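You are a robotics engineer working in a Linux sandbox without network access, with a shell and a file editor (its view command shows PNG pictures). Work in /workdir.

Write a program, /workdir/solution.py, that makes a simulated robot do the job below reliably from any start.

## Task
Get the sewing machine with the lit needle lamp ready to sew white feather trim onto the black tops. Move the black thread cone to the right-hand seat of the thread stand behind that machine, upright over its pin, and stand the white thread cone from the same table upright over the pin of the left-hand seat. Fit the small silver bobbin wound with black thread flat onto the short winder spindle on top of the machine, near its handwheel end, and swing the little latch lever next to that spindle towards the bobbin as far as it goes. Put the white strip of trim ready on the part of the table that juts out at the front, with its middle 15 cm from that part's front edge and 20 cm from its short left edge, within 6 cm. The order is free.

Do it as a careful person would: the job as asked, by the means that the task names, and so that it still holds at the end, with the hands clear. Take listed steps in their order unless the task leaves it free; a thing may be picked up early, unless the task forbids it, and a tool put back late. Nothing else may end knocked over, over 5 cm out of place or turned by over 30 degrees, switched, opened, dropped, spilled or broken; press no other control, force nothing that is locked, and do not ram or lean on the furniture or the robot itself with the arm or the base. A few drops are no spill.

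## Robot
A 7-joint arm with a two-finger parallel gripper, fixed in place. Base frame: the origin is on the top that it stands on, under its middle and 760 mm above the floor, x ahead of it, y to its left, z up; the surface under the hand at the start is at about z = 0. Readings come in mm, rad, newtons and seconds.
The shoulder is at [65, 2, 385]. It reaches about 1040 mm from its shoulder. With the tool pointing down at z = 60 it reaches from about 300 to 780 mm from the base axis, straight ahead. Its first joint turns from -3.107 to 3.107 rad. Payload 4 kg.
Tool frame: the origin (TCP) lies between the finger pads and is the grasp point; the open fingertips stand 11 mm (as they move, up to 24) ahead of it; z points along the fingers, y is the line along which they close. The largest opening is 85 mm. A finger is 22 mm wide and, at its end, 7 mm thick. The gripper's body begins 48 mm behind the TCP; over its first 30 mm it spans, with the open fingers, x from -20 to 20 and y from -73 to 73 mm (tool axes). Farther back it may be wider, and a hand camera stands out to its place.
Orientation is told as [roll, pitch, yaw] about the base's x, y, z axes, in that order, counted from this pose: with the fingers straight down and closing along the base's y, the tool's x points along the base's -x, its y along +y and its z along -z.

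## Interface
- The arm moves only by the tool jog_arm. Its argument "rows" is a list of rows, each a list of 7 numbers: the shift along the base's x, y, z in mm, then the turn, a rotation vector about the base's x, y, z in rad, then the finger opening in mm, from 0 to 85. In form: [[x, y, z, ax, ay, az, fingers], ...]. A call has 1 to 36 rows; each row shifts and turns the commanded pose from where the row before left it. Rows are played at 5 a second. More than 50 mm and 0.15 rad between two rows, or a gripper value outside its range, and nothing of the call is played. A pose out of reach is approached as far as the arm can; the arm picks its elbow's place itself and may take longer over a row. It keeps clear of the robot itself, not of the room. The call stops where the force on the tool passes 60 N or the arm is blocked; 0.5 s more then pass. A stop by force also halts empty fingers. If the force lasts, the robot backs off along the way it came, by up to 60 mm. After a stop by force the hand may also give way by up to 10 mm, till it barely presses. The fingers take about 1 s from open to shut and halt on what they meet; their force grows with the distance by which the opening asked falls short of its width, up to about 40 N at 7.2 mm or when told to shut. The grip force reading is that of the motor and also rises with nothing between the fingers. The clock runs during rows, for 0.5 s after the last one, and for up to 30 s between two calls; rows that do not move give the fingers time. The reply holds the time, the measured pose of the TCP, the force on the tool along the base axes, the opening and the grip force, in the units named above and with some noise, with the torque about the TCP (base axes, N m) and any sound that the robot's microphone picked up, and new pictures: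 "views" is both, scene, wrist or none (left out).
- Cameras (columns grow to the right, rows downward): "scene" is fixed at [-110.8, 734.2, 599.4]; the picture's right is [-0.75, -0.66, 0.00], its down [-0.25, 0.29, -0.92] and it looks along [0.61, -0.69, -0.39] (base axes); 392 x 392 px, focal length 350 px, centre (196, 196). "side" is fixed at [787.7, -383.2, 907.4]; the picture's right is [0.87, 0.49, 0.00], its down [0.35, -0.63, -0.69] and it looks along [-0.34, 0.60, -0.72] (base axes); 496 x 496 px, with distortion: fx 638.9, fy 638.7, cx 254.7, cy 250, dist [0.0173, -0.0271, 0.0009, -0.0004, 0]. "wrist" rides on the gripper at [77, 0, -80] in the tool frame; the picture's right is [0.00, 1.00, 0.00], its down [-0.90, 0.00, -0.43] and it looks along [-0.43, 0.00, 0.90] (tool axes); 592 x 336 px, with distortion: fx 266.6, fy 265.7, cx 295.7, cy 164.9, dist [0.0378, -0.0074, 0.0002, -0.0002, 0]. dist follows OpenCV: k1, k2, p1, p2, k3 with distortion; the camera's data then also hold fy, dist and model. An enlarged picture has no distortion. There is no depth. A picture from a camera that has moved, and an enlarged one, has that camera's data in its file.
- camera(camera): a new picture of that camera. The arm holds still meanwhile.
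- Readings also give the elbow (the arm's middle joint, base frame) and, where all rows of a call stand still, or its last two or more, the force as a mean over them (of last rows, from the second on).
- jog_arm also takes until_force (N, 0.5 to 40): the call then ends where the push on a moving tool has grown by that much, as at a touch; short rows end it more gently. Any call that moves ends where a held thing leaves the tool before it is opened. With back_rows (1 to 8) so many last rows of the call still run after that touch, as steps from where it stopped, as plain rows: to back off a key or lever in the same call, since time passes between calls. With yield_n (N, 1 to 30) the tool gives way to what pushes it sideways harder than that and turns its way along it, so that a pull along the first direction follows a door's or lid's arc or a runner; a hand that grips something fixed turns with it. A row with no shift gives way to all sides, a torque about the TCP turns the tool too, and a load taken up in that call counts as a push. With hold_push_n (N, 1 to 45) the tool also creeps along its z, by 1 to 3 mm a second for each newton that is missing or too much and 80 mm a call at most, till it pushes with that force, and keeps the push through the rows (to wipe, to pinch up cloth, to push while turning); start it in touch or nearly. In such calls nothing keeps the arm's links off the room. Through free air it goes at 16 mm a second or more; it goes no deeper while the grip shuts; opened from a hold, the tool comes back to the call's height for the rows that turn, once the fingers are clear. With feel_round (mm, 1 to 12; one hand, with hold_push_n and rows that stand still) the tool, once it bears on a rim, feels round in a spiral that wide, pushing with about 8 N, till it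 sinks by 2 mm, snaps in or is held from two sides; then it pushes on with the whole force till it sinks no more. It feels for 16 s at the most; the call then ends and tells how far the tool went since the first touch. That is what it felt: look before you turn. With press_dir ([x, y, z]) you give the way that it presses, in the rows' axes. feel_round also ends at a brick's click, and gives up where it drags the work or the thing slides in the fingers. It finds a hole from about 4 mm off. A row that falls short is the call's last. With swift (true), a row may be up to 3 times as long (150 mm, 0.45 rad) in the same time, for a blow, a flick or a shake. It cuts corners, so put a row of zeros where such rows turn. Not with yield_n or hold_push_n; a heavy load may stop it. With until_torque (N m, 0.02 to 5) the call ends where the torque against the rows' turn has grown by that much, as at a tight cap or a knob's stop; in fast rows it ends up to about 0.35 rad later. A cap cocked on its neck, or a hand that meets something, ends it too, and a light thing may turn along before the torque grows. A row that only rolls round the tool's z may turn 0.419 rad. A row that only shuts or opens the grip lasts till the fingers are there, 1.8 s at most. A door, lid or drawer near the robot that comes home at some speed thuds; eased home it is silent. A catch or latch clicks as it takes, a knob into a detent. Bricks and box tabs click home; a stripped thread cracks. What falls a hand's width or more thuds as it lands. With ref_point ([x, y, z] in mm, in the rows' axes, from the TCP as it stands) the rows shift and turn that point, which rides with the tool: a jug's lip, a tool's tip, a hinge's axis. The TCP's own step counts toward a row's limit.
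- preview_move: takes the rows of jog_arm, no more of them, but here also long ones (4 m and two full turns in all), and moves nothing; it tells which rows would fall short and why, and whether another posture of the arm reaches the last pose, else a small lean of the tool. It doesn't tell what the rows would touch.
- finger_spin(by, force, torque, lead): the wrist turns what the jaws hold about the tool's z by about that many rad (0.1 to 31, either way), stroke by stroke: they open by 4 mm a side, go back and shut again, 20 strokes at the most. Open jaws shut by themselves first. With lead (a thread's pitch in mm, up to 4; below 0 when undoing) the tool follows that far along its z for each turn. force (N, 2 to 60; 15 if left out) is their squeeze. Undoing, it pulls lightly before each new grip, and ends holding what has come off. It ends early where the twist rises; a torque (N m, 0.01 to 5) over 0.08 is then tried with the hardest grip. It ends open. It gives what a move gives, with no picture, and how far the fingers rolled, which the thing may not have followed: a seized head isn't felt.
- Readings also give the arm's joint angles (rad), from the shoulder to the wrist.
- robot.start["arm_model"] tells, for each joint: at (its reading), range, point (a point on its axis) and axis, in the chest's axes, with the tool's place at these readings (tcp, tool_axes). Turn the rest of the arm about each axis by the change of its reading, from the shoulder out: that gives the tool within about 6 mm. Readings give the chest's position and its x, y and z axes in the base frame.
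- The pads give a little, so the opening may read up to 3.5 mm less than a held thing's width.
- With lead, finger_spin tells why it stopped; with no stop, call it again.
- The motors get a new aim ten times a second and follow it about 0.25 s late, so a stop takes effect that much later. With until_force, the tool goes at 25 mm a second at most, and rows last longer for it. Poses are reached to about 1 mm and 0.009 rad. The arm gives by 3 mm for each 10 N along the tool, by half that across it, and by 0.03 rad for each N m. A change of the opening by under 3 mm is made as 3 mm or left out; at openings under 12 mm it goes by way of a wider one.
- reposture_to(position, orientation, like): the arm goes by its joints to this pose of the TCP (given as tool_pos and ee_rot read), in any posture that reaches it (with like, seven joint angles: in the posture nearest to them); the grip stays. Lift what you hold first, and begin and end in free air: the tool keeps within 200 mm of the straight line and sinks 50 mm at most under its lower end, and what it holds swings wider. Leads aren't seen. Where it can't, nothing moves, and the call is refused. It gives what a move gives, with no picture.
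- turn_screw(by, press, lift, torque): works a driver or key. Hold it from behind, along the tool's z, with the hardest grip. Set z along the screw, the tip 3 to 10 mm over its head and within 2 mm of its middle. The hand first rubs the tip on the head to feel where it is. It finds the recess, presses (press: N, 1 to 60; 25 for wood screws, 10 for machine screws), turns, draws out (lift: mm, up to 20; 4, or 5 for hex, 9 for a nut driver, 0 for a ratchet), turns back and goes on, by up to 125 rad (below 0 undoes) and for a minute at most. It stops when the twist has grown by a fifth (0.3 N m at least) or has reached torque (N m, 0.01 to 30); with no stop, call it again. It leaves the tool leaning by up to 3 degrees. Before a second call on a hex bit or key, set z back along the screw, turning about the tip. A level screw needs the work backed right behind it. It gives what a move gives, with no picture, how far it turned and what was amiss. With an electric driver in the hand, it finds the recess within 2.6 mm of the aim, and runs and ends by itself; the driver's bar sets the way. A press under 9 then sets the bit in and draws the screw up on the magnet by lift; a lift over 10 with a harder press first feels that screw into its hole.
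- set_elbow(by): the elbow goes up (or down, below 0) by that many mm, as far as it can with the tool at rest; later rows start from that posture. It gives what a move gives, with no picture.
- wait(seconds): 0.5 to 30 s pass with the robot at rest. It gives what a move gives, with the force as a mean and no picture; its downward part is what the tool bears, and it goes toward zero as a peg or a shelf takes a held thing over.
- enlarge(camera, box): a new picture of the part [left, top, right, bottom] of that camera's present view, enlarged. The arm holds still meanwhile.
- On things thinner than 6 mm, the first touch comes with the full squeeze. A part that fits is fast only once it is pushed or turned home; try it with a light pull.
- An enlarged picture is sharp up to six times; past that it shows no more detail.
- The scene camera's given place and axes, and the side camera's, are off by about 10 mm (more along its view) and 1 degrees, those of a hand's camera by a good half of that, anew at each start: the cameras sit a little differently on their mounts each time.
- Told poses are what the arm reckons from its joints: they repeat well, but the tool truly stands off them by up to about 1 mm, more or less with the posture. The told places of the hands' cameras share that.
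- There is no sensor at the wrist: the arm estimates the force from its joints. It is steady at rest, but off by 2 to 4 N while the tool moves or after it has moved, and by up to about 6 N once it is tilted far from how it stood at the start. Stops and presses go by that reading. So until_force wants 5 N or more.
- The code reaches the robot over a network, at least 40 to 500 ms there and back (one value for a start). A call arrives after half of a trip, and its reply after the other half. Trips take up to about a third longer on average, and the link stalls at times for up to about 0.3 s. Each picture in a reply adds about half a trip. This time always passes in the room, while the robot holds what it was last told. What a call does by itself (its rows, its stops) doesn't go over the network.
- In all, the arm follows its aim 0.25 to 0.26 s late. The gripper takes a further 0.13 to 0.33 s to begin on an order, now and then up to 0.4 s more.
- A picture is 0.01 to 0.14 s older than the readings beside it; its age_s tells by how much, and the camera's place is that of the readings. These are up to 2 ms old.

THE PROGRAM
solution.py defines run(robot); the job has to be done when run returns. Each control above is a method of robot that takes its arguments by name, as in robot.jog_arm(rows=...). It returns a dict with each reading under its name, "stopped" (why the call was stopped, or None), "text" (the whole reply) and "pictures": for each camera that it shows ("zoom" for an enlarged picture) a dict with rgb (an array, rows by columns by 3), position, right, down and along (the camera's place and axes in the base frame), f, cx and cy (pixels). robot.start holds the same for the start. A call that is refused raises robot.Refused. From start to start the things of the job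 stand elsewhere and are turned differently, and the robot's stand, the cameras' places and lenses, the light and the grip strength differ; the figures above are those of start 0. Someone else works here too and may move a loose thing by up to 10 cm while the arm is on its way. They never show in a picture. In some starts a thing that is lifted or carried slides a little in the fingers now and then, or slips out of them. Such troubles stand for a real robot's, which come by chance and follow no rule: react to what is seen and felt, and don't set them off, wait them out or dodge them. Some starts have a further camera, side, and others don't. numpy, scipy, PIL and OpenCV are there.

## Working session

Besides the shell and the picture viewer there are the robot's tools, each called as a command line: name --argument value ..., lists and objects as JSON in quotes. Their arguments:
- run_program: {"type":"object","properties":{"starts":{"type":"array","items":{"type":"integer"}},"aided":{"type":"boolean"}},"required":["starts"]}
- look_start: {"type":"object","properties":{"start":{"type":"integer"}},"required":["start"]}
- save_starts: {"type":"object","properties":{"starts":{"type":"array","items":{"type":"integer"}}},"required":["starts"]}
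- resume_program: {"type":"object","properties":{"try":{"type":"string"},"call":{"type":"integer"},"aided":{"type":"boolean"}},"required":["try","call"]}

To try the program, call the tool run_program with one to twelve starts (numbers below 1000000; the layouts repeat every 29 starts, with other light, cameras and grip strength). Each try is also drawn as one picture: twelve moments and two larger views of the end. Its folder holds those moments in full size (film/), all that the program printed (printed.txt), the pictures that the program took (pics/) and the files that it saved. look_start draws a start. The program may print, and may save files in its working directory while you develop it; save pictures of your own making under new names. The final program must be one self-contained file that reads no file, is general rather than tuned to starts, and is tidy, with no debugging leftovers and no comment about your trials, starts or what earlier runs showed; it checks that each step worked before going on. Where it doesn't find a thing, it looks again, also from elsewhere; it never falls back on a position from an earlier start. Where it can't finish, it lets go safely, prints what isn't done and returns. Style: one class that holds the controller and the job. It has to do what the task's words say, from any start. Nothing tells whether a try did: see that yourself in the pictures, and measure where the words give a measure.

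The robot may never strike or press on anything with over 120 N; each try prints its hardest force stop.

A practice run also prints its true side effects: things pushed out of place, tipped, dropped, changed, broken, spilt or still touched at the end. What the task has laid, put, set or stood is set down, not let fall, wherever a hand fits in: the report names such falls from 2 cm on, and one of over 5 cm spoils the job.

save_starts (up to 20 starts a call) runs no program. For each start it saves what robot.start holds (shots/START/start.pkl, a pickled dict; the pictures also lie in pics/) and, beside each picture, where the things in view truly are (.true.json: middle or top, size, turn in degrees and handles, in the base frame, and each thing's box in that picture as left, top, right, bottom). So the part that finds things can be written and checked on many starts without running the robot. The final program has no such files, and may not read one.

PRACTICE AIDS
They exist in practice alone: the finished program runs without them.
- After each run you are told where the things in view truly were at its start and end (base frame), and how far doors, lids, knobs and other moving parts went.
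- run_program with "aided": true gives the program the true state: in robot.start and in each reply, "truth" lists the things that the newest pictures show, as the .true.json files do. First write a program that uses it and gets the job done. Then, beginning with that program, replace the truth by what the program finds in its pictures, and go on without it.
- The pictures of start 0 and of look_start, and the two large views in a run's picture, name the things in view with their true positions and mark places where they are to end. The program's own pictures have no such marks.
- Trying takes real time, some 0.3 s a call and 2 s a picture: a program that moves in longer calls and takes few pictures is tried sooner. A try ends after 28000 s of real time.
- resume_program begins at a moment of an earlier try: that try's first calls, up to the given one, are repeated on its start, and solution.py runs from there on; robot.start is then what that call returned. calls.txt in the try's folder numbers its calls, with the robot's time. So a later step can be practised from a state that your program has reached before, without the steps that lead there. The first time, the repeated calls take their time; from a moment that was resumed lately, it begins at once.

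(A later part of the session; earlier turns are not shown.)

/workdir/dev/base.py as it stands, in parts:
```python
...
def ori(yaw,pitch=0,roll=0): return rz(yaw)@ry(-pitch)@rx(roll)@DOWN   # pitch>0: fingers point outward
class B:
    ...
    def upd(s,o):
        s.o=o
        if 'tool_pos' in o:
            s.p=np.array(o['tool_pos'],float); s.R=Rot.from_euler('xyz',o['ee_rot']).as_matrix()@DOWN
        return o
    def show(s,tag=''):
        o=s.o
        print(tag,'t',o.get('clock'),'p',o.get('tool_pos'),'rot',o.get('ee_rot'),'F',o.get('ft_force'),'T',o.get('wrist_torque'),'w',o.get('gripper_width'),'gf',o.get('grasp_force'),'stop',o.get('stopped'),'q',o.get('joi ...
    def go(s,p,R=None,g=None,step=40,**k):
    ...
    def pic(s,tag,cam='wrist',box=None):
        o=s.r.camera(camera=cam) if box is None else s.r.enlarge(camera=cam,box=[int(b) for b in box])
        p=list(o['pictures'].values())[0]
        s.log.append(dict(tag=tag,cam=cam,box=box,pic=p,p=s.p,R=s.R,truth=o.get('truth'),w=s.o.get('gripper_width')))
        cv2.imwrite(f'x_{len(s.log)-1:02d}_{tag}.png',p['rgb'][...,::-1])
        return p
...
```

```bash
cd /workdir; cat dev/e6.py; cat dev/tr.py dev/g1.py dev/mm.py
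```

```text
Z=np.array([0,0,1.]); U=np.array([.70711,.70711,0]); V=np.array([.70711,-.70711,0])
def run(robot):
    b=B(robot); K={}
    def upd():
        for t in b.o.get('truth') or []: put(t)
    def put(t):
        n=t['name']
        if n=='thread cone':
            if t['size'][2]<110 and t['tilt']==0: return
            n='cone'+('B' if ('coneB' not in K and t['centre'][2]>200) or ('coneB' in K and 'coneW' in K and np.linalg.norm(np.subtract(t['centre'],K['coneB']['centre']))<np.linalg.norm(np.subtract(t['centre'],K['coneW']['centre']))) else 'W')
        if n=='feather trim':
            if 'trim' in K and np.linalg.norm(np.subtract(t['centre'],K['trim']['centre']))>130: return
            n='trim'
        if n=='winder spindle' and 'top' not in t: return
        K[n]=t
    upd()
    def pic(tag,X=None,h=None):
        if X is None: p=b.pic(tag)
        else:
            cp=b.p+b.R@[77,0,-80]; p=dict(position=cp,right=b.R@[0,1,0],down=b.R@[-.9022,0,-.4314],along=b.R@[-.4314,0,.9022],f=266.6,cx=295.7,cy=164.9)
            u=proj(p,X); u=np.clip(u,[h,h*.566],[592-h,336-h*.566]); p=b.pic(tag,box=[u[0]-h,u[1]-h*.566,u[0]+h,u[1]+h*.566])
        for t in b.log[-1]['truth'] or []: put(t)
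    def rep(tag,name):
        if 'sound' in b.o or b.o['stopped']: print('  keys',{k:v for k,v in b.o.items() if k not in robot.start and k not in ('text','pictures','truth') and 'joints' not in k})
        ts=[(t['centre'],t.get('tilt')) for t in (b.o.get('truth') or []) if t['name']==name]
        print(tag,'t',b.o['clock'],'p',b.o['tool_pos'],'w',b.o['gripper_width'],'stop',(b.o['stopped'] or '')[:60],ts,[l for l in b.o['text'].split('\n') if 'sound' in l or 'hear' in l])
    def lookat(X,yaw,pitch,dist,px=(296,130)):
        R=ori(yaw,pitch); d=np.array([-.4314,0,.9022])+(px[0]-296)/266*np.array([0,1,0])+(px[1]-165)/266*np.array([-.9022,0,-.4314]); d/=np.linalg.norm(d)
        b.go(X-R@(d*dist+[77,0,-80]),R)
    b.go([380,230,520]); b.upd(robot.reposture_to(position=[380,230,520],orientation=[0,0,-0.785],like=[0.6,0.1,0,1.4,0,1.6,1.8]))
    b.go([400,250,520],ori(-45,-20)); pic('O1')
    b.go([520,160,480],ori(-45,-5)); pic('O2')
    b.go([560,270,450],ori(-45,0)); pic('O3')
    sp=np.array(K['winder spindle']['top']); s1=np.array(K['thread stand first seat']['top']); s2=np.array(K['thread stand second seat']['top'])
    for yaw,pitch,dist,px in ((-45,0,190,(296,110)),(-45,25,200,(130,110)),(-90,-5,200,(440,110)),(-135,-15,200,(296,70)),(-10,10,260,(450,150)),(0,25,170,(200,120))):
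        lookat(sp,yaw,pitch,dist,px); b.show('cal'); pic('cal',sp+Z*4,55)
    R=ori(-45,30); h=V
    b.go(b.p*[1,1,0]+Z*430,R)
    b.go((s1+s2)/2+Z*220-h*110,ori(-45,15)); pic('stand')
    b.go(s2+Z*180-h*90,ori(-45,20)); pic('seat2')
    def hold(tag,name,p,Rr,step=30,**k):
        b.go(p,Rr,step=step,**k); rep(tag,name); return b.o['gripper_width']>3 and 'left the tool' not in (b.o['stopped'] or '')
    def lost(tag,name):
        print('LOST',tag); b.upd(robot.wait(seconds=1)); rep('after',name); pic('lost'); b.pic('lost','scene'); b.pic('lost','side'); b.go(b.p+Z*60); b.save()
    def cone(key,s,tag):
        c=np.array(K[key]['centre'])-Z*57.5
        if c[2]<100: b.go(c*[1,1,0]+Z*420,R); pic(tag+'_high')
        else: b.go(c+Z*150-h*100,R); pic(tag+'_pre')
        for k in range(3):
            b.go(c+Z*150,R,g=82); pic(tag+'_above'); c2=np.array(K[key]['centre'])-Z*57.5
            if np.linalg.norm(c2-c)<3: break
            print('MOVED',tag,c,c2); c=c2
        b.go(c+Z*80,R,step=15); rep(tag+' at','thread cone'); b.grip(0); rep(tag+' grip','thread cone'); pic(tag+'_grip')
        N='thread cone'
        if not hold(tag+' lift',N,c+Z*152,R,15): lost(tag,N); return False
        if not hold(tag+' up',N,c*[1,1,0]+Z*412-h*(100 if c[2]>100 else 0),R): lost(tag,N); return False
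        if not hold(tag+' over',N,s+Z*152-h*100,R): lost(tag,N); return False
        pic(tag+'_held')
        if not hold(tag+' over',N,s+Z*152,R): lost(tag,N); return False
        pic(tag+'_over')
        b.go(s+Z*74,R,step=3,until_force=6); rep(tag+' down',N)
        b.grip(78); b.go(s+Z*150,R); pic(tag+'_placed'); b.go(s+Z*150-h*100,R)
        return True
    if not cone('coneB',s2,'blk'): return
    if not cone('coneW',s1,'wh'): return
    b.go([380,380,380],ori(-45,0)); pic('tab')
    N='bobbin'; R=ori(-45,12); tz=R[:,2]; bob=np.array(K[N]['centre'])*[1,1,0]
    for k in range(3):
        b.go(bob+Z*70-tz*23-V*20,R,g=40); pic('bobw'); b2=np.array(K[N]['centre'])*[1,1,0]
        if np.linalg.norm(b2-bob)<3: break
        print('MOVED bob',bob,b2); bob=b2
    pic('bob',bob+Z*5,50)
    b.go(bob+Z*20-tz*22.7,R,g=36); pic('bob2',bob+Z*5,50); b.go(bob-Z*5-tz*22.7,R,step=2,until_force=6); rep('touch',N); b.go(b.p+Z*2,R); b.grip(0); rep('grip',N); off=b.R.T@(bob-b.p); pic('bobheld',b.p+b.R@off+Z*5,50)
    for tag,p,Rr in [('lift',b.p+Z*40-V*10,R),('up',[420,280,340],R)]+[('turn',[420,280,340],ori(y,12)) for y in (-135,-225,-290)]+[('over',sp+Z*70-ori(48,12)@off,ori(48,12))]:
        if not hold('bob '+tag,N,p,Rr): lost('bob',N); return
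    R2=ori(48,12); off2=R2@off; pic('sp1',sp+Z*30,60)
    b.go(sp+Z*35-off2,R2); pic('sp2',sp+Z*25,60); rep('hover',N)
    b.go(sp+Z*17-off2,R2,step=5); b.go(sp-Z*3-off2,R2,step=2,until_force=6); rep('down',N); print('bottom at',np.round(b.p+b.R@off-sp,1))
    if (b.p+b.R@off-sp)[2]>5:
        pic('stuck',sp+Z*20,50)
        b.upd(robot.jog_arm(rows=[[0,0,0,0,0,0,0]]*5,hold_push_n=8,feel_round=3,press_dir=[0,0,-1])); rep('felt',N); print(b.o['stopped'],'bottom at',np.round(b.p+b.R@off-sp,1))
    pic('on',sp+Z*9,50)
    b.go(b.p+Z*.5,R2); b.grip(32); b.go(b.p+Z*50,R2); pic('fitted',sp-U*10+Z*9,60)
    hd=sp-U*30-V*12.5+Z*9
    b.go(hd-U*22+Z*70,R2); b.grip(0); b.go(hd-U*22+Z*24+V*2,R2,until_force=8)
    b.go(b.p+U*26+V*4,R2,step=1.5,until_force=20); b.show('latch')
    b.go(b.p-U*6,R2); b.go(b.p+Z*50,R2); b.grip(85); b.go(sp+Z*77-off2,R2); pic('latched',sp-U*10+Z*9,60); print('latch',K['bobbin winder latch']['now'])
    b.go([450,300,400],ori(70,0)); b.go([400,300,400],ori(150,0)); b.go([340,240,400],ori(-135,-15)); pic('trim')
    N='feather trim'; R=ori(-135,30 if K['trim']['centre'][0]<200 else 22); tz=R[:,2]
    def end():
        c=np.array(K['trim']['own_corners']); return (c[0]+c[3])/2*[1,1,0],(c[1]+c[2])/2*[1,1,0]
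    e,e2=end(); d=(e2-e)/np.linalg.norm(e2-e); e=e+d*28
    b.go(e+Z*120,R,g=36); b.show('above'); pic('trimabove'); print('trim',K['trim']['centre'])
    e,e2=end(); d=(e2-e)/np.linalg.norm(e2-e); e=e+d*28
    b.go(e+Z*15-tz*23,R); b.go(e-Z*5-tz*23,R,step=2,until_force=6); b.show('touch')
    b.upd(robot.jog_arm(rows=[[0,0,0,0,0,0,g] for g in (36,24,12,0,0)],hold_push_n=4,press_dir=[0,0,-1])); b.g=0; b.show('pinch')
    st=np.array(K['sewing table front strip']['top']); goal=st+U*410+V*25
    b.go(b.p+Z*15,R); rep('lift',N); z=b.p[2]
    for (u,v),Rr in (((-200,-50),ori(-110,10)),((-80,-40),ori(-80,0)),((20,-20),ori(-60,0)),((95,0),ori(-50,0,0))):
        b.go(goal+U*u+V*v+Z*z,Rr,step=15); rep('drag',N)
        if b.o['stopped']: lost('trim',N); return
    b.go(b.p-Z*10); b.grip(40); b.go(b.p+Z*100); b.grip(85); b.go([400,300,450],ori(-45,-20)); pic('end'); print([(t['centre'],t['lies_open'],t['top_z']) for t in b.log[-1]['truth'] if t['name']==N],goal)
    b.save()
    print('\n'*1500)
import json,glob,pickle,numpy as np
def truth(s):
    out={}
    for f in sorted(glob.glob(f'/workdir/shots/{s}/pics/*.true.json')):
        for t in json.load(open(f))['things']:
            n=t['name']
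            if n=='thread cone': n='black' if t['centre'][2]>200 else 'white'
            out.setdefault(n,t)
    return out
def start(s):
    S=pickle.load(open(f'/workdir/shots/{s}/start.pkl','rb')); S.update(S['pictures']); return S
if __name__=='__main__':
    for s in range(40):
        T=truth(s); S=start(s)
        g=lambda n,k: T.get(n,{}).get(k)
        print(s,'tool',S['tool_pos'],S['ee_rot'],'scene',S['scene']['position'],round(S['scene']['f']),S['scene']['rgb'].shape,'side',S.get('side',{}).get('position'), 'wr',S['wrist']['f'],S['wrist']['rgb'].shape)
        print('   blk',g('black','centre'),'s1',g('thread stand first seat','top'),'s2',g('thread stand second seat','top'),'yaw',g('thread stand first seat','yaw'),'sp',g('winder spindle','top'),'piv',g('bobbin winder latch','pivot'),g('bobbin winder latch','shut_open'))
        print('   wh',g('white','centre'),g('white','size'),'bob',g('bobbin','centre'),g('bobbin','size'),'trim',g('feather trim','centre'),'strip',g('sewing table front strip','top'),g('sewing table front strip','size'), set(T)-{'black','white','thread stand first seat','thread stand second seat','winder spindle','bobbin winder latch','bobbin','feather trim','sewing table front strip'})
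import pickle,numpy as np,cv2
from tr import *
np.set_printoptions(precision=1,suppress=True)
L=pickle.load(open('../runs/004_start0/log.pkl','rb'))
def ray(p,u):
    K=np.array([[p['f'],0,p['cx']],[0,p.get('fy',p['f']),p['cy']],[0,0,1]])
    n=cv2.undistortPoints(np.array([[u]],float),K,np.array(p.get('dist',np.zeros(5)),float))[0,0]
    d=n[0]*p['right']+n[1]*p['down']+p['along']; return p['position'],d/np.linalg.norm(d)
def onz(p,u,z):
    o,d=ray(p,u); return o+d*(z-o[2])/d[2]
def tri(rs):
    A=sum(np.eye(3)-np.outer(d,d) for o,d in rs); b=sum((np.eye(3)-np.outer(d,d))@o for o,d in rs); return np.linalg.solve(A,b)
P=lambda i:L[i]['pic']
if __name__=='__main__':
    print('pole base',onz(P(3),(229,73),0),onz(P(6),(118,152),0),onz(P(12),(75,143),0))
    print('bar joint',tri([ray(P(2),(236,273)),ray(P(1),(309,303))]))
    print('bar end',tri([ray(P(2),(320,284)),ray(P(1),(362,264))]))
    print('seat2',onz(P(5),(320,135),260), 'pin top',tri([ray(P(5),(255,243)),ray(P(0),(173,58))]))
    s=start(8)['scene']; s9=start(9)['scene']
    print('bar end 8/9',tri([ray(s,(268,45)),ray(P(2),(320,284))]))
    print('spindle',[onz(P(i),u,226) for i,u in((7,(358,196)),(9,(361,160)),(11,(323,221)))])
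    print('spindle top',tri([ray(P(i),u) for i,u in((7,(364,226)),(9,(361,186)),(11,(323,245)))]))
    for z in (230,236,240):
      print('latch',z,[(onz(P(i),u,z),onz(P(i),v,z)) for i,u,v in((7,(335,100),(212,206)),(9,(233,119),(241,263)),(11,(412,130),(227,129)))])
import sys,cv2,numpy as np
out=sys.argv[1]; cols=int(sys.argv[2]); fs=sys.argv[3:]
ims=[cv2.imread(f) for f in fs]
h=max(i.shape[0] for i in ims); w=max(i.shape[1] for i in ims)
rows=(len(ims)+cols-1)//cols
M=np.zeros((rows*h,cols*w,3),np.uint8)
for k,i in enumerate(ims):
    i=i.copy(); cv2.putText(i,fs[k].split('/')[-1][:-4],(4,14),0,0.5,(0,255,255),1)
    M[k//cols*h:k//cols*h+i.shape[0],k%cols*w:k%cols*w+i.shape[1]]=i
if M.shape[1]>2000: M=cv2.resize(M,None,fx=2000/M.shape[1],fy=2000/M.shape[1],interpolation=cv2.INTER_AREA)
cv2.imwrite(out,M)
```

```bash
cd /workdir; ls runs/011_start1 | head -80; head -c 6000 runs/011_start4/printed.txt
```

```text
calls.txt
film
film.png
log.pkl
pics
printed.txt
solution.py
x_00_O1.png
x_01_O2.png
x_02_O3.png
x_03_cal.png
x_04_cal.png
x_05_cal.png
x_06_cal.png
x_07_cal.png
x_08_cal.png
x_09_stand.png
x_10_seat2.png
x_11_blk_pre.png
x_12_blk_above.png
x_13_blk_grip.png
x_14_blk_held.png
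x_15_blk_over.png
x_16_blk_placed.png
x_17_wh_high.png
x_18_wh_above.png
x_19_wh_grip.png
x_20_wh_held.png
x_21_wh_over.png
x_22_wh_placed.png
x_23_tab.png
x_24_bobw.png
x_25_bob.png
x_26_bob2.png
x_27_bobheld.png
x_28_sp1.png
x_29_sp2.png
x_30_on.png
x_31_fitted.png
x_32_latched.png
x_33_trim.png
x_34_trimabove.png
x_35_end.png
cal t 11.3 p [669.1, 248.1, 331.2] rot [-0.002, 0.0, -0.786] F [-0.8, -0.4, 1.1] T [-0.02, 0.03, -0.03] w 85.2 gf 0.0 stop None q [0.426, 0.956, 0.154, 0.574, -0.126, 1.62, 2.014] el [376.0, 137.0, 627.1]
cal t 14.4 p [708.4, 331.2, 319.9] rot [0.007, -0.361, -0.782] F [-1.0, -0.8, 0.8] T [0.37, 0.03, 0.04] w 85.2 gf 0.0 stop None q [0.63, 1.229, 0.346, 0.065, 0.023, 1.765, 1.84] el [383.9, 228.9, 524.0]
cal t 17.4 p [552.9, 230.0, 314.1] rot [0.003, 0.082, -1.571] F [0.1, -0.8, -0.1] T [0.12, 0.22, -0.06] w 85.2 gf 0.0 stop None q [0.567, 0.607, 0.307, 1.333, -0.267, 1.206, 1.349] el [266.8, 125.0, 728.9]
cal t 19.8 p [587.0, 210.8, 325.8] rot [-0.007, 0.266, -2.361] F [-0.8, 0.3, 0.6] T [-0.23, 0.14, -0.07] w 85.2 gf 0.0 stop None q [0.606, 0.536, 0.473, 1.484, -0.461, 0.991, 0.784] el [242.1, 119.0, 745.0]
cal t 24.6 p [594.2, 149.9, 351.3] rot [0.005, -0.175, -0.175] F [-0.4, 0.4, 0.2] T [0.02, 0.38, 0.04] w 85.2 gf 0.1 stop None q [0.353, 0.511, 0.061, 1.367, 0.051, 1.107, 2.648] el [256.2, 65.9, 751.1]
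cal t 27.4 p [645.4, 327.6, 307.2] rot [-0.004, -0.436, 0.004] F [0.6, -1.0, -1.3] T [0.13, 0.18, 0.21] w 85.2 gf 0.0 stop None q [0.682, 0.696, 0.112, 1.267, 0.237, 0.836, 2.405] el [273.0, 166.0, 707.0]
blk at t 40.8 p [724.7, 31.1, 339.7] w 82.4 stop  [([725.0, 32.0, 318.0], 0), ([349.0, 339.0, 58.0], 0)] []
blk grip t 43.0 p [724.6, 31.6, 341.1] w 56.0 stop  [([724.0, 32.0, 318.0], 0), ([349.0, 339.0, 58.0], 0)] []
blk lift t 45.0 p [724.8, 31.9, 412.6] w 56.0 stop  [([725.0, 32.0, 389.0], 0), ([349.0, 339.0, 58.0], 0)] []
blk up t 46.5 p [654.7, 102.8, 411.2] w 56.0 stop  [([655.0, 103.0, 387.0], 0), ([349.0, 339.0, 58.0], 0)] []
blk over t 48.5 p [512.7, 4.2, 411.8] w 56.0 stop  [([512.0, 4.0, 388.0], 0), ([349.0, 339.0, 58.0], 0)] []
blk over t 50.6 p [583.3, -67.9, 412.1] w 56.0 stop  [([583.0, -68.0, 389.0], 0), ([349.0, 339.0, 58.0], 0)] []
  keys {'stopped in row 27': "the force on the tool changed by as much as was asked; the commanded pose now lies on the row's line, as far along as the tool got"}
blk down t 57.0 p [582.9, -67.3, 341.4] w 56.0 stop stopped in row 27: the force on the tool changed by as much  [([583.0, -67.0, 318.0], 0), ([349.0, 339.0, 58.0], 0)] []
wh at t 70.7 p [348.9, 339.4, 80.6] w 82.4 stop  [([583.0, -67.0, 318.0], 0), ([349.0, 339.0, 58.0], 0)] []
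wh grip t 72.6 p [349.2, 339.4, 81.1] w 55.6 stop  [([583.0, -67.0, 318.0], 0), ([349.0, 339.0, 58.0], 0)] []
wh lift t 74.8 p [349.2, 338.2, 152.7] w 55.6 stop  [([583.0, -67.0, 318.0], 0), ([349.0, 338.0, 129.0], 0)] []
wh up t 77.3 p [349.7, 339.6, 411.4] w 55.6 stop  [([583.0, -67.0, 318.0], 0), ([349.0, 339.0, 388.0], 0)] []
wh over t 80.8 p [654.2, 102.6, 411.5] w 55.6 stop  [([583.0, -67.0, 318.0], 0), ([654.0, 103.0, 388.0], 0)] []
wh over t 82.6 p [724.4, 31.9, 416.0] w 55.6 stop  [([583.0, -67.0, 318.0], 0), ([723.0, 33.0, 392.0], 26)] []
  keys {'stopped in row 5': "the force on the tool changed by as much as was asked; the commanded pose now lies on the row's line, as far along as the tool got"}
wh down t 84.8 p [724.8, 31.8, 410.1] w 55.6 stop stopped in row 5: the force on the tool changed by as much a [([583.0, -67.0, 318.0], 0), ([723.0, 34.0, 387.0], 35)] []
  keys {'stopped in row 12': "the force on the tool changed by as much as was asked; the commanded pose now lies on the row's line, as far along as the tool got"}
touch t 101.0 p [428.1, 390.8, 25.0] w 35.6 stop stopped in row 12: the force on the tool changed by as much  [([432.0, 387.0, 5.0], 0)] []
grip t 103.8 p [428.4, 390.6, 27.0] w 20.8 stop  [([432.0, 387.0, 5.0], 0)] []
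bob lift t 105.4 p [420.7, 397.7, 67.3] w 20.8 stop  [([424.0, 394.0, 45.0], 0)] []
bob up t 108.3 p [420.1, 279.5, 340.2] w 20.8 stop  [([423.0, 276.0, 318.0], 0)] []
bob turn t 111.6 p [421.1, 279.5, 339.7] w 20.8 stop  [([416.0, 276.0, 317.0], 1)] []
bob turn t 115.1 p [418.6, 279.1, 339.8] w 20.8 stop  [([415.0, 283.0, 317.0], 0)] []
bob turn t 117.6 p [420.6, 279.8, 340.0] w 20.8 stop  [([422.0, 285.0, 317.0], 0)] []
bob over t 120.1 p [644.7, 269.4, 322.8] w 20.8 stop  [([648.0, 273.0, 300.0], 0)] []
hover t 121.5 p [643.2, 267.6, 288.8] w 20.8 stop  [([647.0, 271.0, 266.0], 1)] []
down t 126.1 p [644.0, 268.2, 253.1] w 20.8 stop  [([647.0, 272.0, 231.0], 0)] []
bottom at [0.6 0.1 0.1]
latch t 140.5 p [615.8, 251.5, 260.0] rot [0.009, -0.199, 0.833] F [-3.7, -3.0, 0.9] T [0.44, -0.15, -0.02] w 0.0 gf 30.9 stop stopped in row 18: the force on the tool changed by as much as was asked; the commanded pose now lies on the row's line, as far along as the tool got q [0.86, 0.867, 0.979, 1.347, -0.901, 1.194, -2.112] el [278.1, 240.9, 653.0]
latch 26.0
above t 157.3 p [145.4, 212.4, 120.1] rot [-0.005, -0.384, -2.354] F [-0.1, 0.3, 0.4] T [-0.11, 0.13, -0.04] w 36.4 gf 0.1 stop None q [1.272, 0.691, 0.311, 2.234, -0.454, 0.679, 0.211] el [145.0, 256.1, 708.1]
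trim [212.0, 141.0, 1.0]
touch t 170.8 p [145.6, 212.7, 120.3] rot [-0.005, -0.386, -2.355] F [0.1, -0.2, 0.4] T [-0.07, 0.16, -0.05] w 36.4 gf 0.0 stop None q [1.276, 0.691, 0.312, 2.231, -0.452, 0.682, 0.208] el [144.1, 257.0, 708.1]
pinch t 171.7 p [145.5, 212.8, 119.3] rot [-0.003, -0.386, -2.355] F [1.4, 0.3, 0.8] T [-0.09, 0.33, -0.02] w 36.4 gf 0.0 stop None q [1.274, 0.695, 0.311, 2.231, -0.454, 0.679, 0.209] el [145.0, 257.0, 707.0]
lift t 173.1 p [145.4, 212.7, 134.5] w 0.0 stop  [([212.0, 141.0, 1.0], None), ([366.0, 100.0, 1.0], None)] []
drag t 175.8 p [265.4, 285.8, 134.7] w 0.0 stop  [([212.0, 141.0, 1.0], None), ([366.0, 100.0, 1.0], None)] []
drag t 178.3 p [356.2, 364.0, 134.5] w 0.0 stop  [([212.0, 141.0, 1.0], None), ([366.0, 100.0, 1.0], None)] []
drag t 180.4 p [441.3, 420.7, 135.2] w 0.0 stop  [([212.0, 141.0, 1.0], None)] []
drag t 182.4 p [508.1, 459.6, 134.3] w 0.0 stop  [([212.0, 141.0, 1.0], None), ([695.0, 411.0, 2.0], None)] []
[([212.0, 141.0, 1.0], 1.0, 2.0)] [441.59285 392.23735   0.     ]
```

View /workdir/start0/pics/000_side.png

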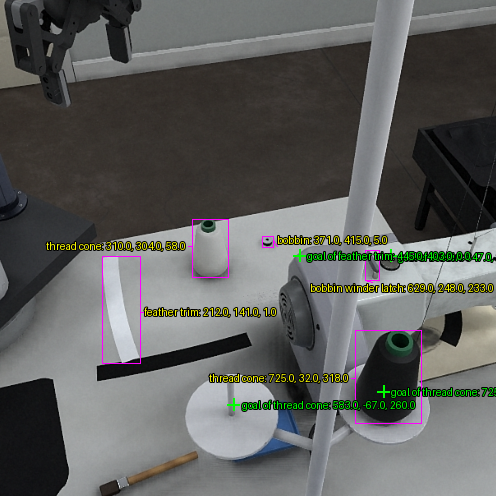

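View /workdir/start0/pics/000_scene.png

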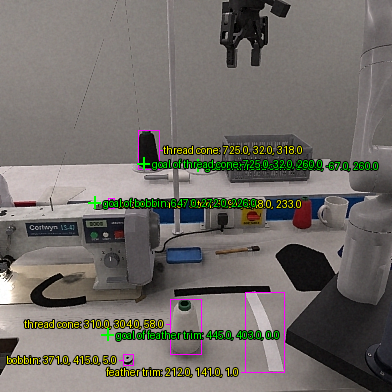

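```bash
cd /workdir; python dev/mm.py dev/a.png 3 runs/011_start4/x_0[0-2]*.png runs/011_start4/x_09*.png runs/011_start4/x_1[0-7]*.png; for s in 1 2 6 7 41; do echo == $s; grep -v '^$' runs/011_start$s/printed.txt | grep -E 'wh |LOST|MOVED|after|latch|bottom' | cut -c1-220; done
```

```text
== 1
wh at t 62.7 p [319.7, 382.6, 81.0] w 82.4 stop  [([583.0, -68.0, 318.0], 0), ([320.0, 383.0, 58.0], 0)] []
wh grip t 65.0 p [320.1, 383.0, 80.8] w 56.0 stop  [([583.0, -68.0, 318.0], 0), ([320.0, 383.0, 58.0], 0)] []
wh lift t 66.8 p [319.9, 382.9, 152.3] w 56.0 stop  [([583.0, -68.0, 318.0], 0), ([320.0, 383.0, 129.0], 0)] []
wh up t 69.1 p [319.9, 382.4, 412.5] w 56.0 stop  [([583.0, -68.0, 318.0], 0), ([320.0, 382.0, 389.0], 0)] []
wh over t 72.8 p [654.5, 102.9, 412.8] w 56.0 stop  [([583.0, -68.0, 318.0], 0), ([655.0, 103.0, 390.0], 0)] []
wh over t 74.3 p [725.3, 32.5, 411.0] w 56.0 stop  [([583.0, -68.0, 318.0], 0), ([726.0, 32.0, 388.0], 0)] []
wh down t 80.3 p [724.9, 32.6, 340.8] w 56.0 stop stopped in row 26: the force on the tool changed by as much  [([583.0, -68.0, 318.0], 0), ([725.0, 32.0, 318.0], 0)] []
bottom at [ 0.   0.5 -0.1]
latch t 131.9 p [615.4, 252.7, 259.5] rot [0.01, -0.195, 0.83] F [-3.5, -1.6, 1.2] T [-0.24, -0.1, -0.19] w 0.0 gf 17.9 stop stopped in row 18: the force on the tool changed by as much as was asked; the commanded pose no
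latch 26.0
== 2
wh at t 66.3 p [335.5, 344.8, 80.6] w 81.9 stop  [([583.0, -66.0, 318.0], 0), ([335.0, 345.0, 58.0], 0)] []
wh grip t 68.5 p [335.1, 344.2, 80.4] w 55.2 stop  [([583.0, -66.0, 318.0], 0), ([335.0, 344.0, 58.0], 0)] []
wh lift t 70.4 p [335.7, 345.2, 152.4] w 55.2 stop  [([583.0, -66.0, 318.0], 0), ([335.0, 345.0, 130.0], 0)] []
wh up t 72.8 p [334.8, 344.9, 411.5] w 55.2 stop  [([583.0, -66.0, 318.0], 0), ([334.0, 345.0, 388.0], 0)] []
wh over t 76.3 p [653.5, 103.6, 411.1] w 53.7 stop  [([583.0, -66.0, 318.0], 0), ([654.0, 104.0, 381.0], 0)] []
wh over t 78.0 p [726.1, 31.3, 416.8] w 53.7 stop  [([583.0, -66.0, 318.0], 0), ([723.0, 35.0, 388.0], 31)] []
wh down t 79.8 p [725.9, 31.1, 412.9] w 53.7 stop stopped in row 5: the force on the tool changed by as much a [([583.0, -66.0, 318.0], 0), ([723.0, 35.0, 385.0], 39)] []
LOST bob
after t 105.0 p [420.1, 281.0, 339.4] w 0.0 stop  [] []
== 6
wh at t 77.3 p [333.9, 359.3, 80.3] w 82.3 stop  [([619.0, -33.0, 318.0], 0), ([334.0, 360.0, 58.0], 0)] []
wh grip t 79.6 p [333.9, 359.7, 80.7] w 55.2 stop  [([619.0, -33.0, 318.0], 0), ([334.0, 359.0, 58.0], 0)] []
wh lift t 82.5 p [333.9, 360.4, 152.5] w 55.2 stop  [([619.0, -33.0, 318.0], 0), ([334.0, 360.0, 129.0], 0)] []
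wh up t 85.1 p [334.1, 360.0, 411.8] w 55.2 stop  [([619.0, -33.0, 318.0], 0), ([334.0, 360.0, 389.0], 0)] []
wh over t 88.6 p [690.0, 137.3, 411.4] w 55.2 stop  [([619.0, -33.0, 318.0], 0), ([690.0, 137.0, 388.0], 0)] []
wh over t 90.8 p [759.9, 67.4, 412.7] w 55.2 stop  [([619.0, -33.0, 318.0], 0), ([760.0, 67.0, 389.0], 0)] []
wh down t 97.5 p [759.1, 66.5, 340.9] w 55.2 stop stopped in row 27: the force on the tool changed by as much  [([619.0, -33.0, 318.0], 0), ([759.0, 66.0, 318.0], 0)] []
bottom at [ 0.4 -0.4 10.8]
stopped in row 5: it sank and bears again, or is held from two sides; the commanded pose is now the measured one bottom at [ 1.2  1.3 -1.1]
latch t 168.4 p [650.7, 288.0, 259.5] rot [0.009, -0.195, 0.833] F [-5.0, -1.0, 0.5] T [-0.15, -0.3, 0.03] w 0.0 gf 21.8 stop stopped in row 18: the force on the tool changed by as much as was asked; the commanded pose n
latch 26.0
== 7
LOST blk
after t 49.9 p [725.1, 31.1, 401.2] w 0.0 stop  [([725.0, 32.0, 318.0], 0), ([361.0, 337.0, 58.0], 0)] []
== 41
wh at t 82.5 p [241.5, 314.5, 81.1] w 82.0 stop  [([549.0, -101.0, 318.0], 0), ([242.0, 315.0, 58.0], 0)] []
wh grip t 85.8 p [241.2, 314.8, 81.2] w 55.2 stop  [([549.0, -101.0, 318.0], 0), ([241.0, 316.0, 58.0], 0)] []
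wh lift t 87.8 p [242.0, 314.8, 152.3] w 55.2 stop  [([549.0, -101.0, 318.0], 0), ([242.0, 315.0, 129.0], 0)] []
wh up t 90.2 p [242.2, 315.2, 412.8] w 55.2 stop  [([549.0, -101.0, 318.0], 0), ([242.0, 316.0, 389.0], 0)] []
wh over t 94.1 p [618.4, 67.5, 410.2] w 55.2 stop  [([549.0, -101.0, 318.0], 0), ([620.0, 68.0, 387.0], 0)] []
wh over t 95.9 p [689.0, -2.8, 412.7] w 55.2 stop  [([549.0, -101.0, 318.0], 0), ([690.0, -3.0, 390.0], 0)] []
wh down t 102.5 p [688.8, -2.9, 340.8] w 55.2 stop stopped in row 27: the force on the tool changed by as much  [([549.0, -101.0, 318.0], 0), ([690.0, -3.0, 318.0], 0)] []
LOST bob
after t 122.6 p [345.5, 373.5, 66.5] w 0.0 stop  [([446.0, 342.0, 5.0], 0)] []
```

View /workdir/dev/a.png

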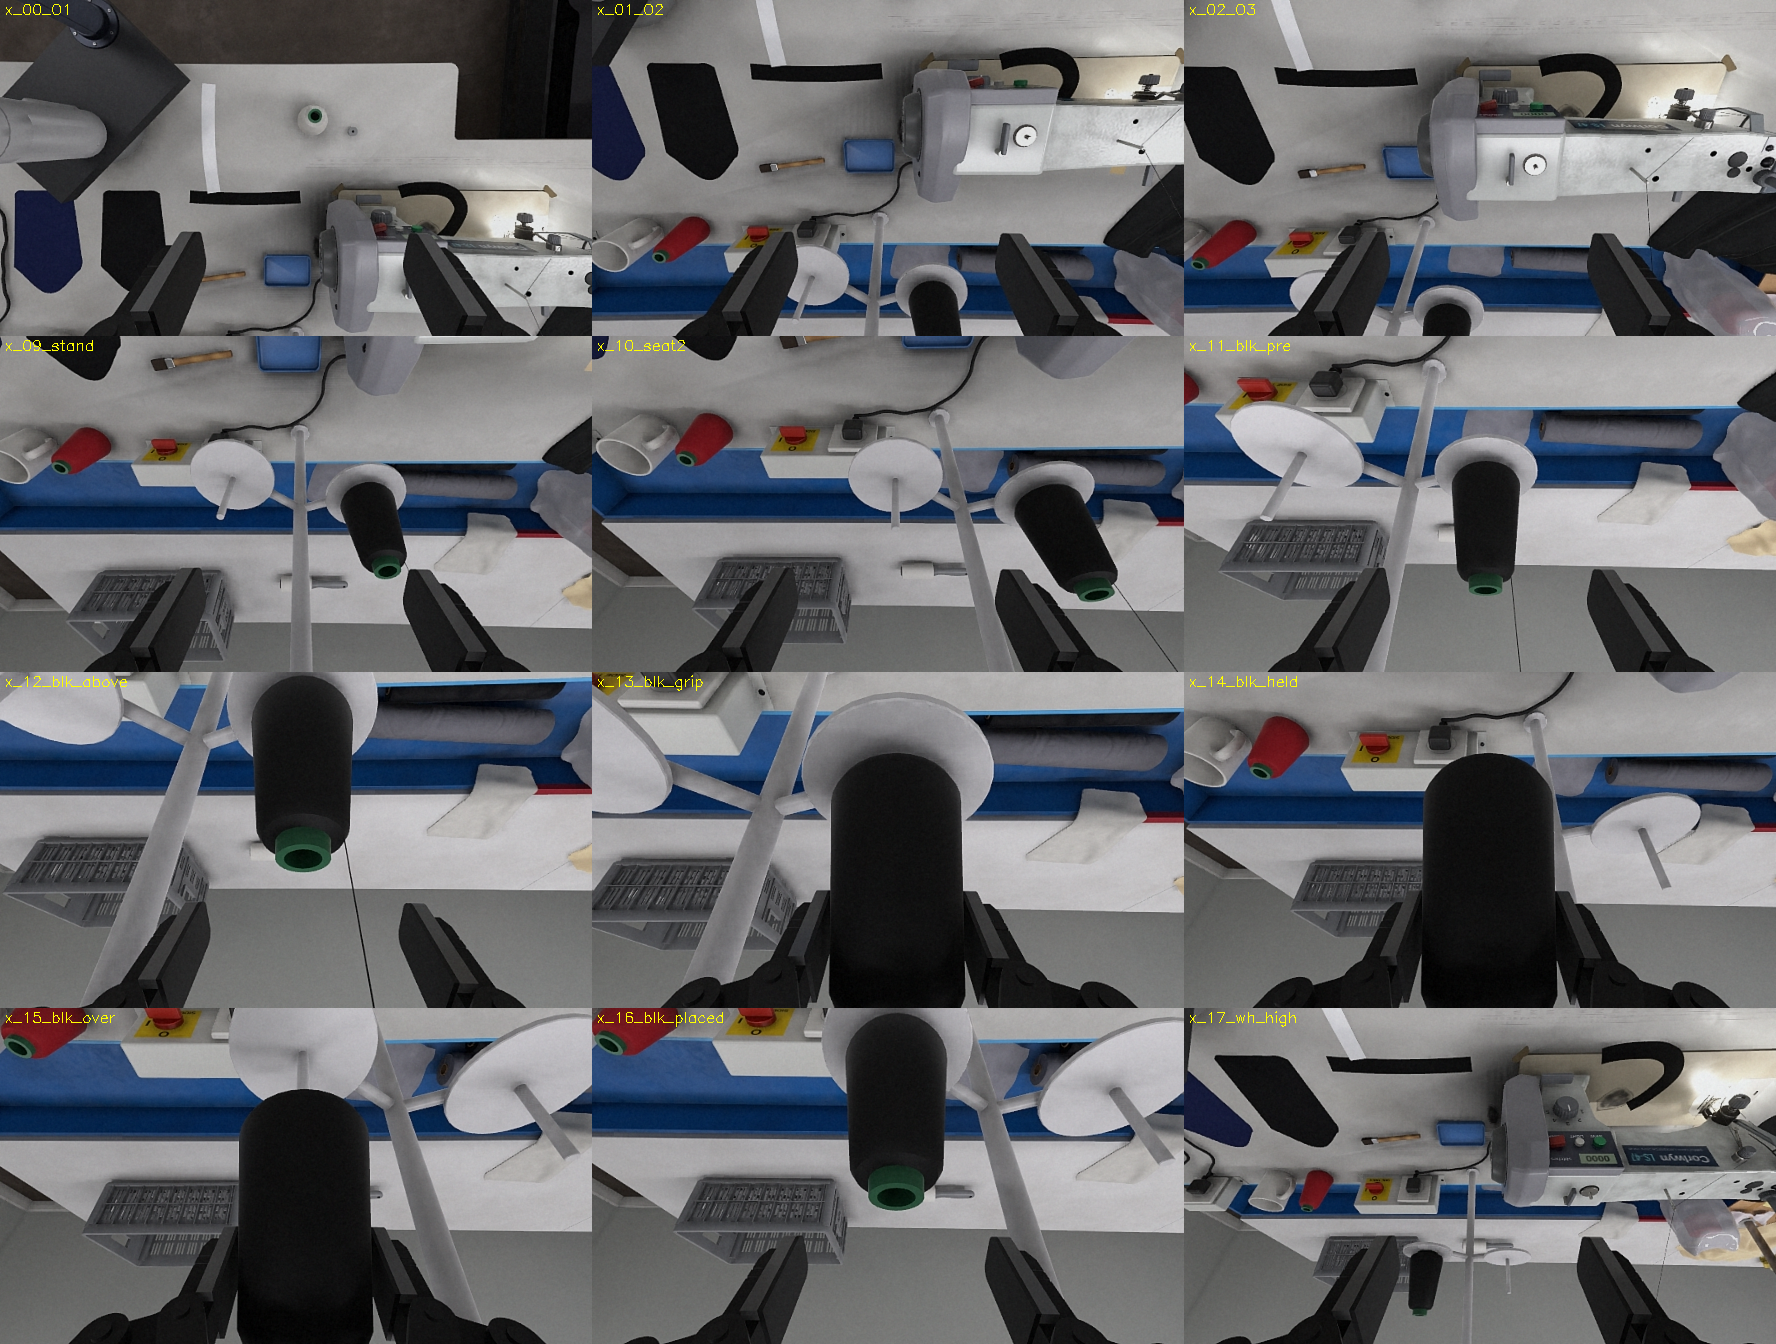

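```bash
cd /workdir; python dev/mm.py dev/a.png 3 runs/011_start6/x_0[3-5]*.png runs/011_start6/x_1[89]*.png runs/011_start6/x_2[0-9]*.png runs/011_start6/x_3[0-9]*.png
```

```text
(no output)
```

View /workdir/dev/a.png

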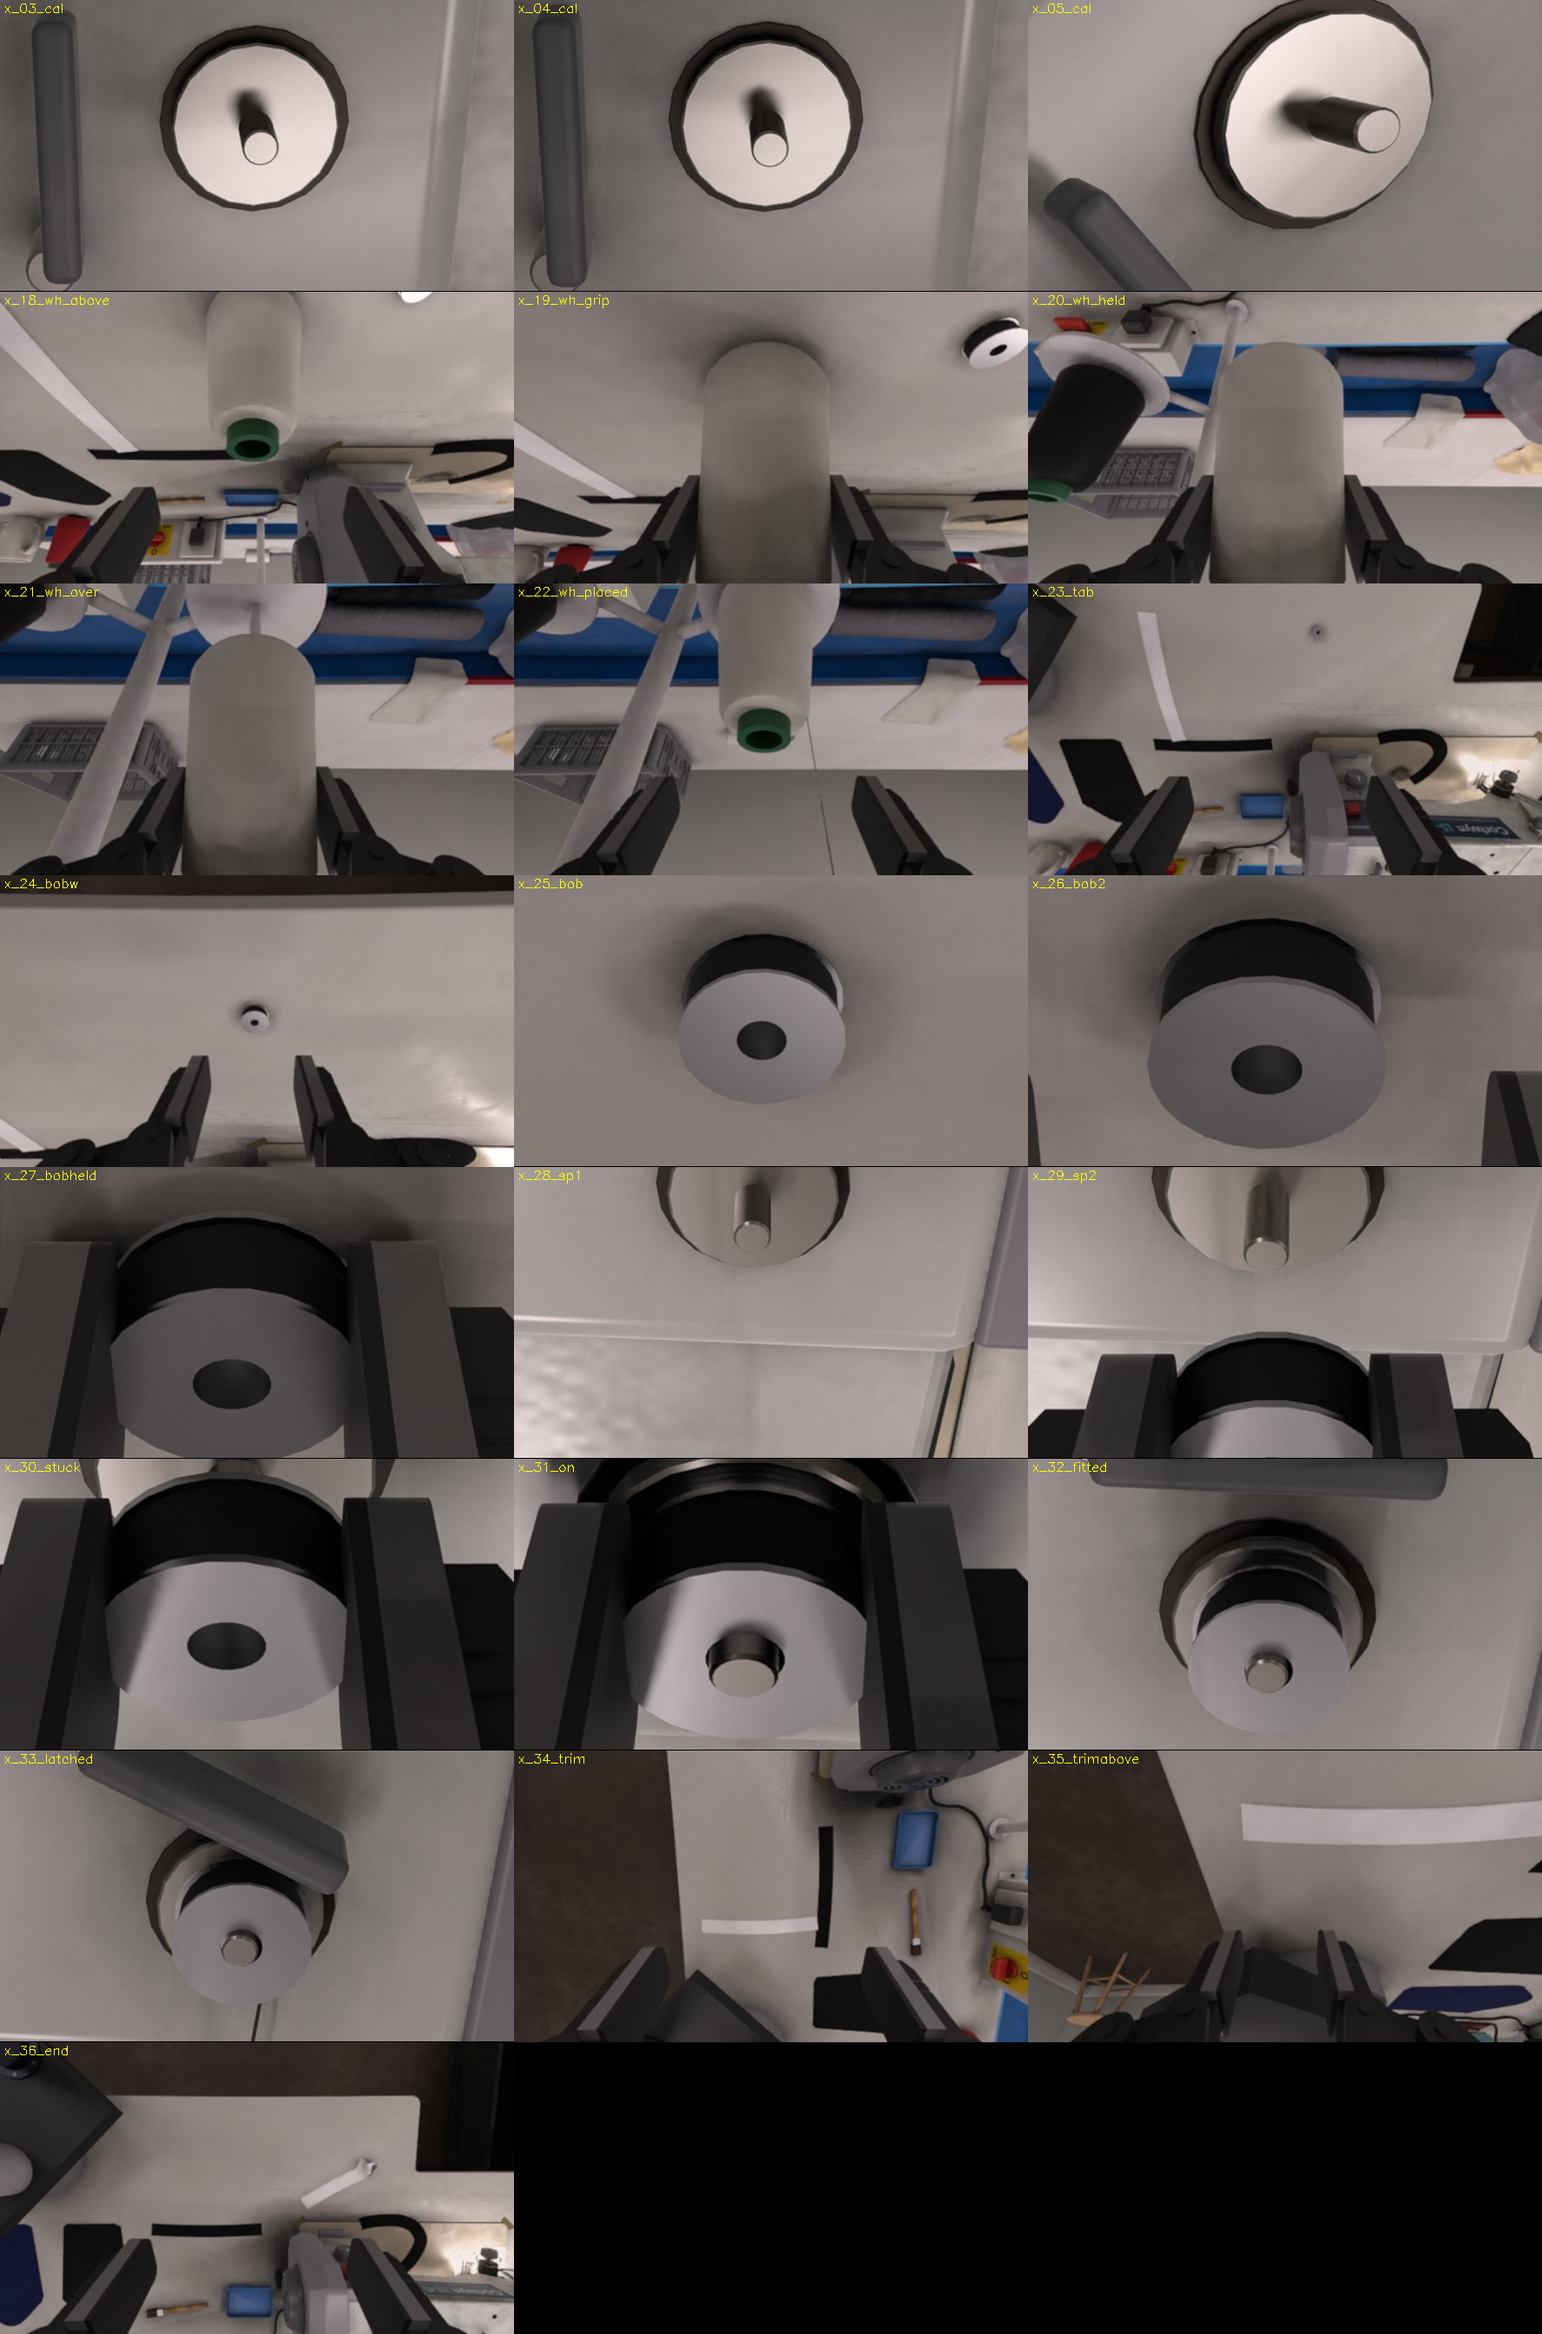

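```bash
cd /workdir; cat > dev/e7.py <<'EOF'
Z=np.array([0,0,1.]); U=np.array([.70711,.70711,0]); V=np.array([.70711,-.70711,0])
def run(robot):
    b=B(robot)
    b.go([380,230,520]); b.upd(robot.reposture_to(position=[380,230,520],orientation=[0,0,-0.785],like=[0.6,0.1,0,1.4,0,1.6,1.8]))
    b.go([340,240,400],ori(-135,-15)); b.pic('trim')
    t=[t for t in b.log[-1]['truth'] if t['name']=='feather trim'][0]; print({k:v for k,v in t.items()})
    c=np.array(t['own_corners']); e,e2=(c[0]+c[3])/2*[1,1,0],(c[1]+c[2])/2*[1,1,0]
    b.go([330,250,200],ori(-135,10),g=36); b.show('mid')
    first=True
    for f in (.1,.25,.5,.8):
      out=[]
      for lean in (10,20,30,40):
        X=e+(e2-e)*f; R=ori(-135,lean); P=X-R[:,2]*23
        w=Rot.from_matrix(R@b.R.T).as_rotvec(); d=P+Z*100-b.p
        o=robot.preview_move(rows=[[*map(float,d),*map(float,w),36],[0,0,-100,0,0,0,36]])
        if first: print({k:v for k,v in o.items() if k!='pictures'}); first=False
        print(f,np.round(X),lean,o['text'][:230].replace('\n',' | '))
    print('\n'*1500)
EOF
cat dev/base.py dev/e7.py > solution.py
```

```text
(no output)
```

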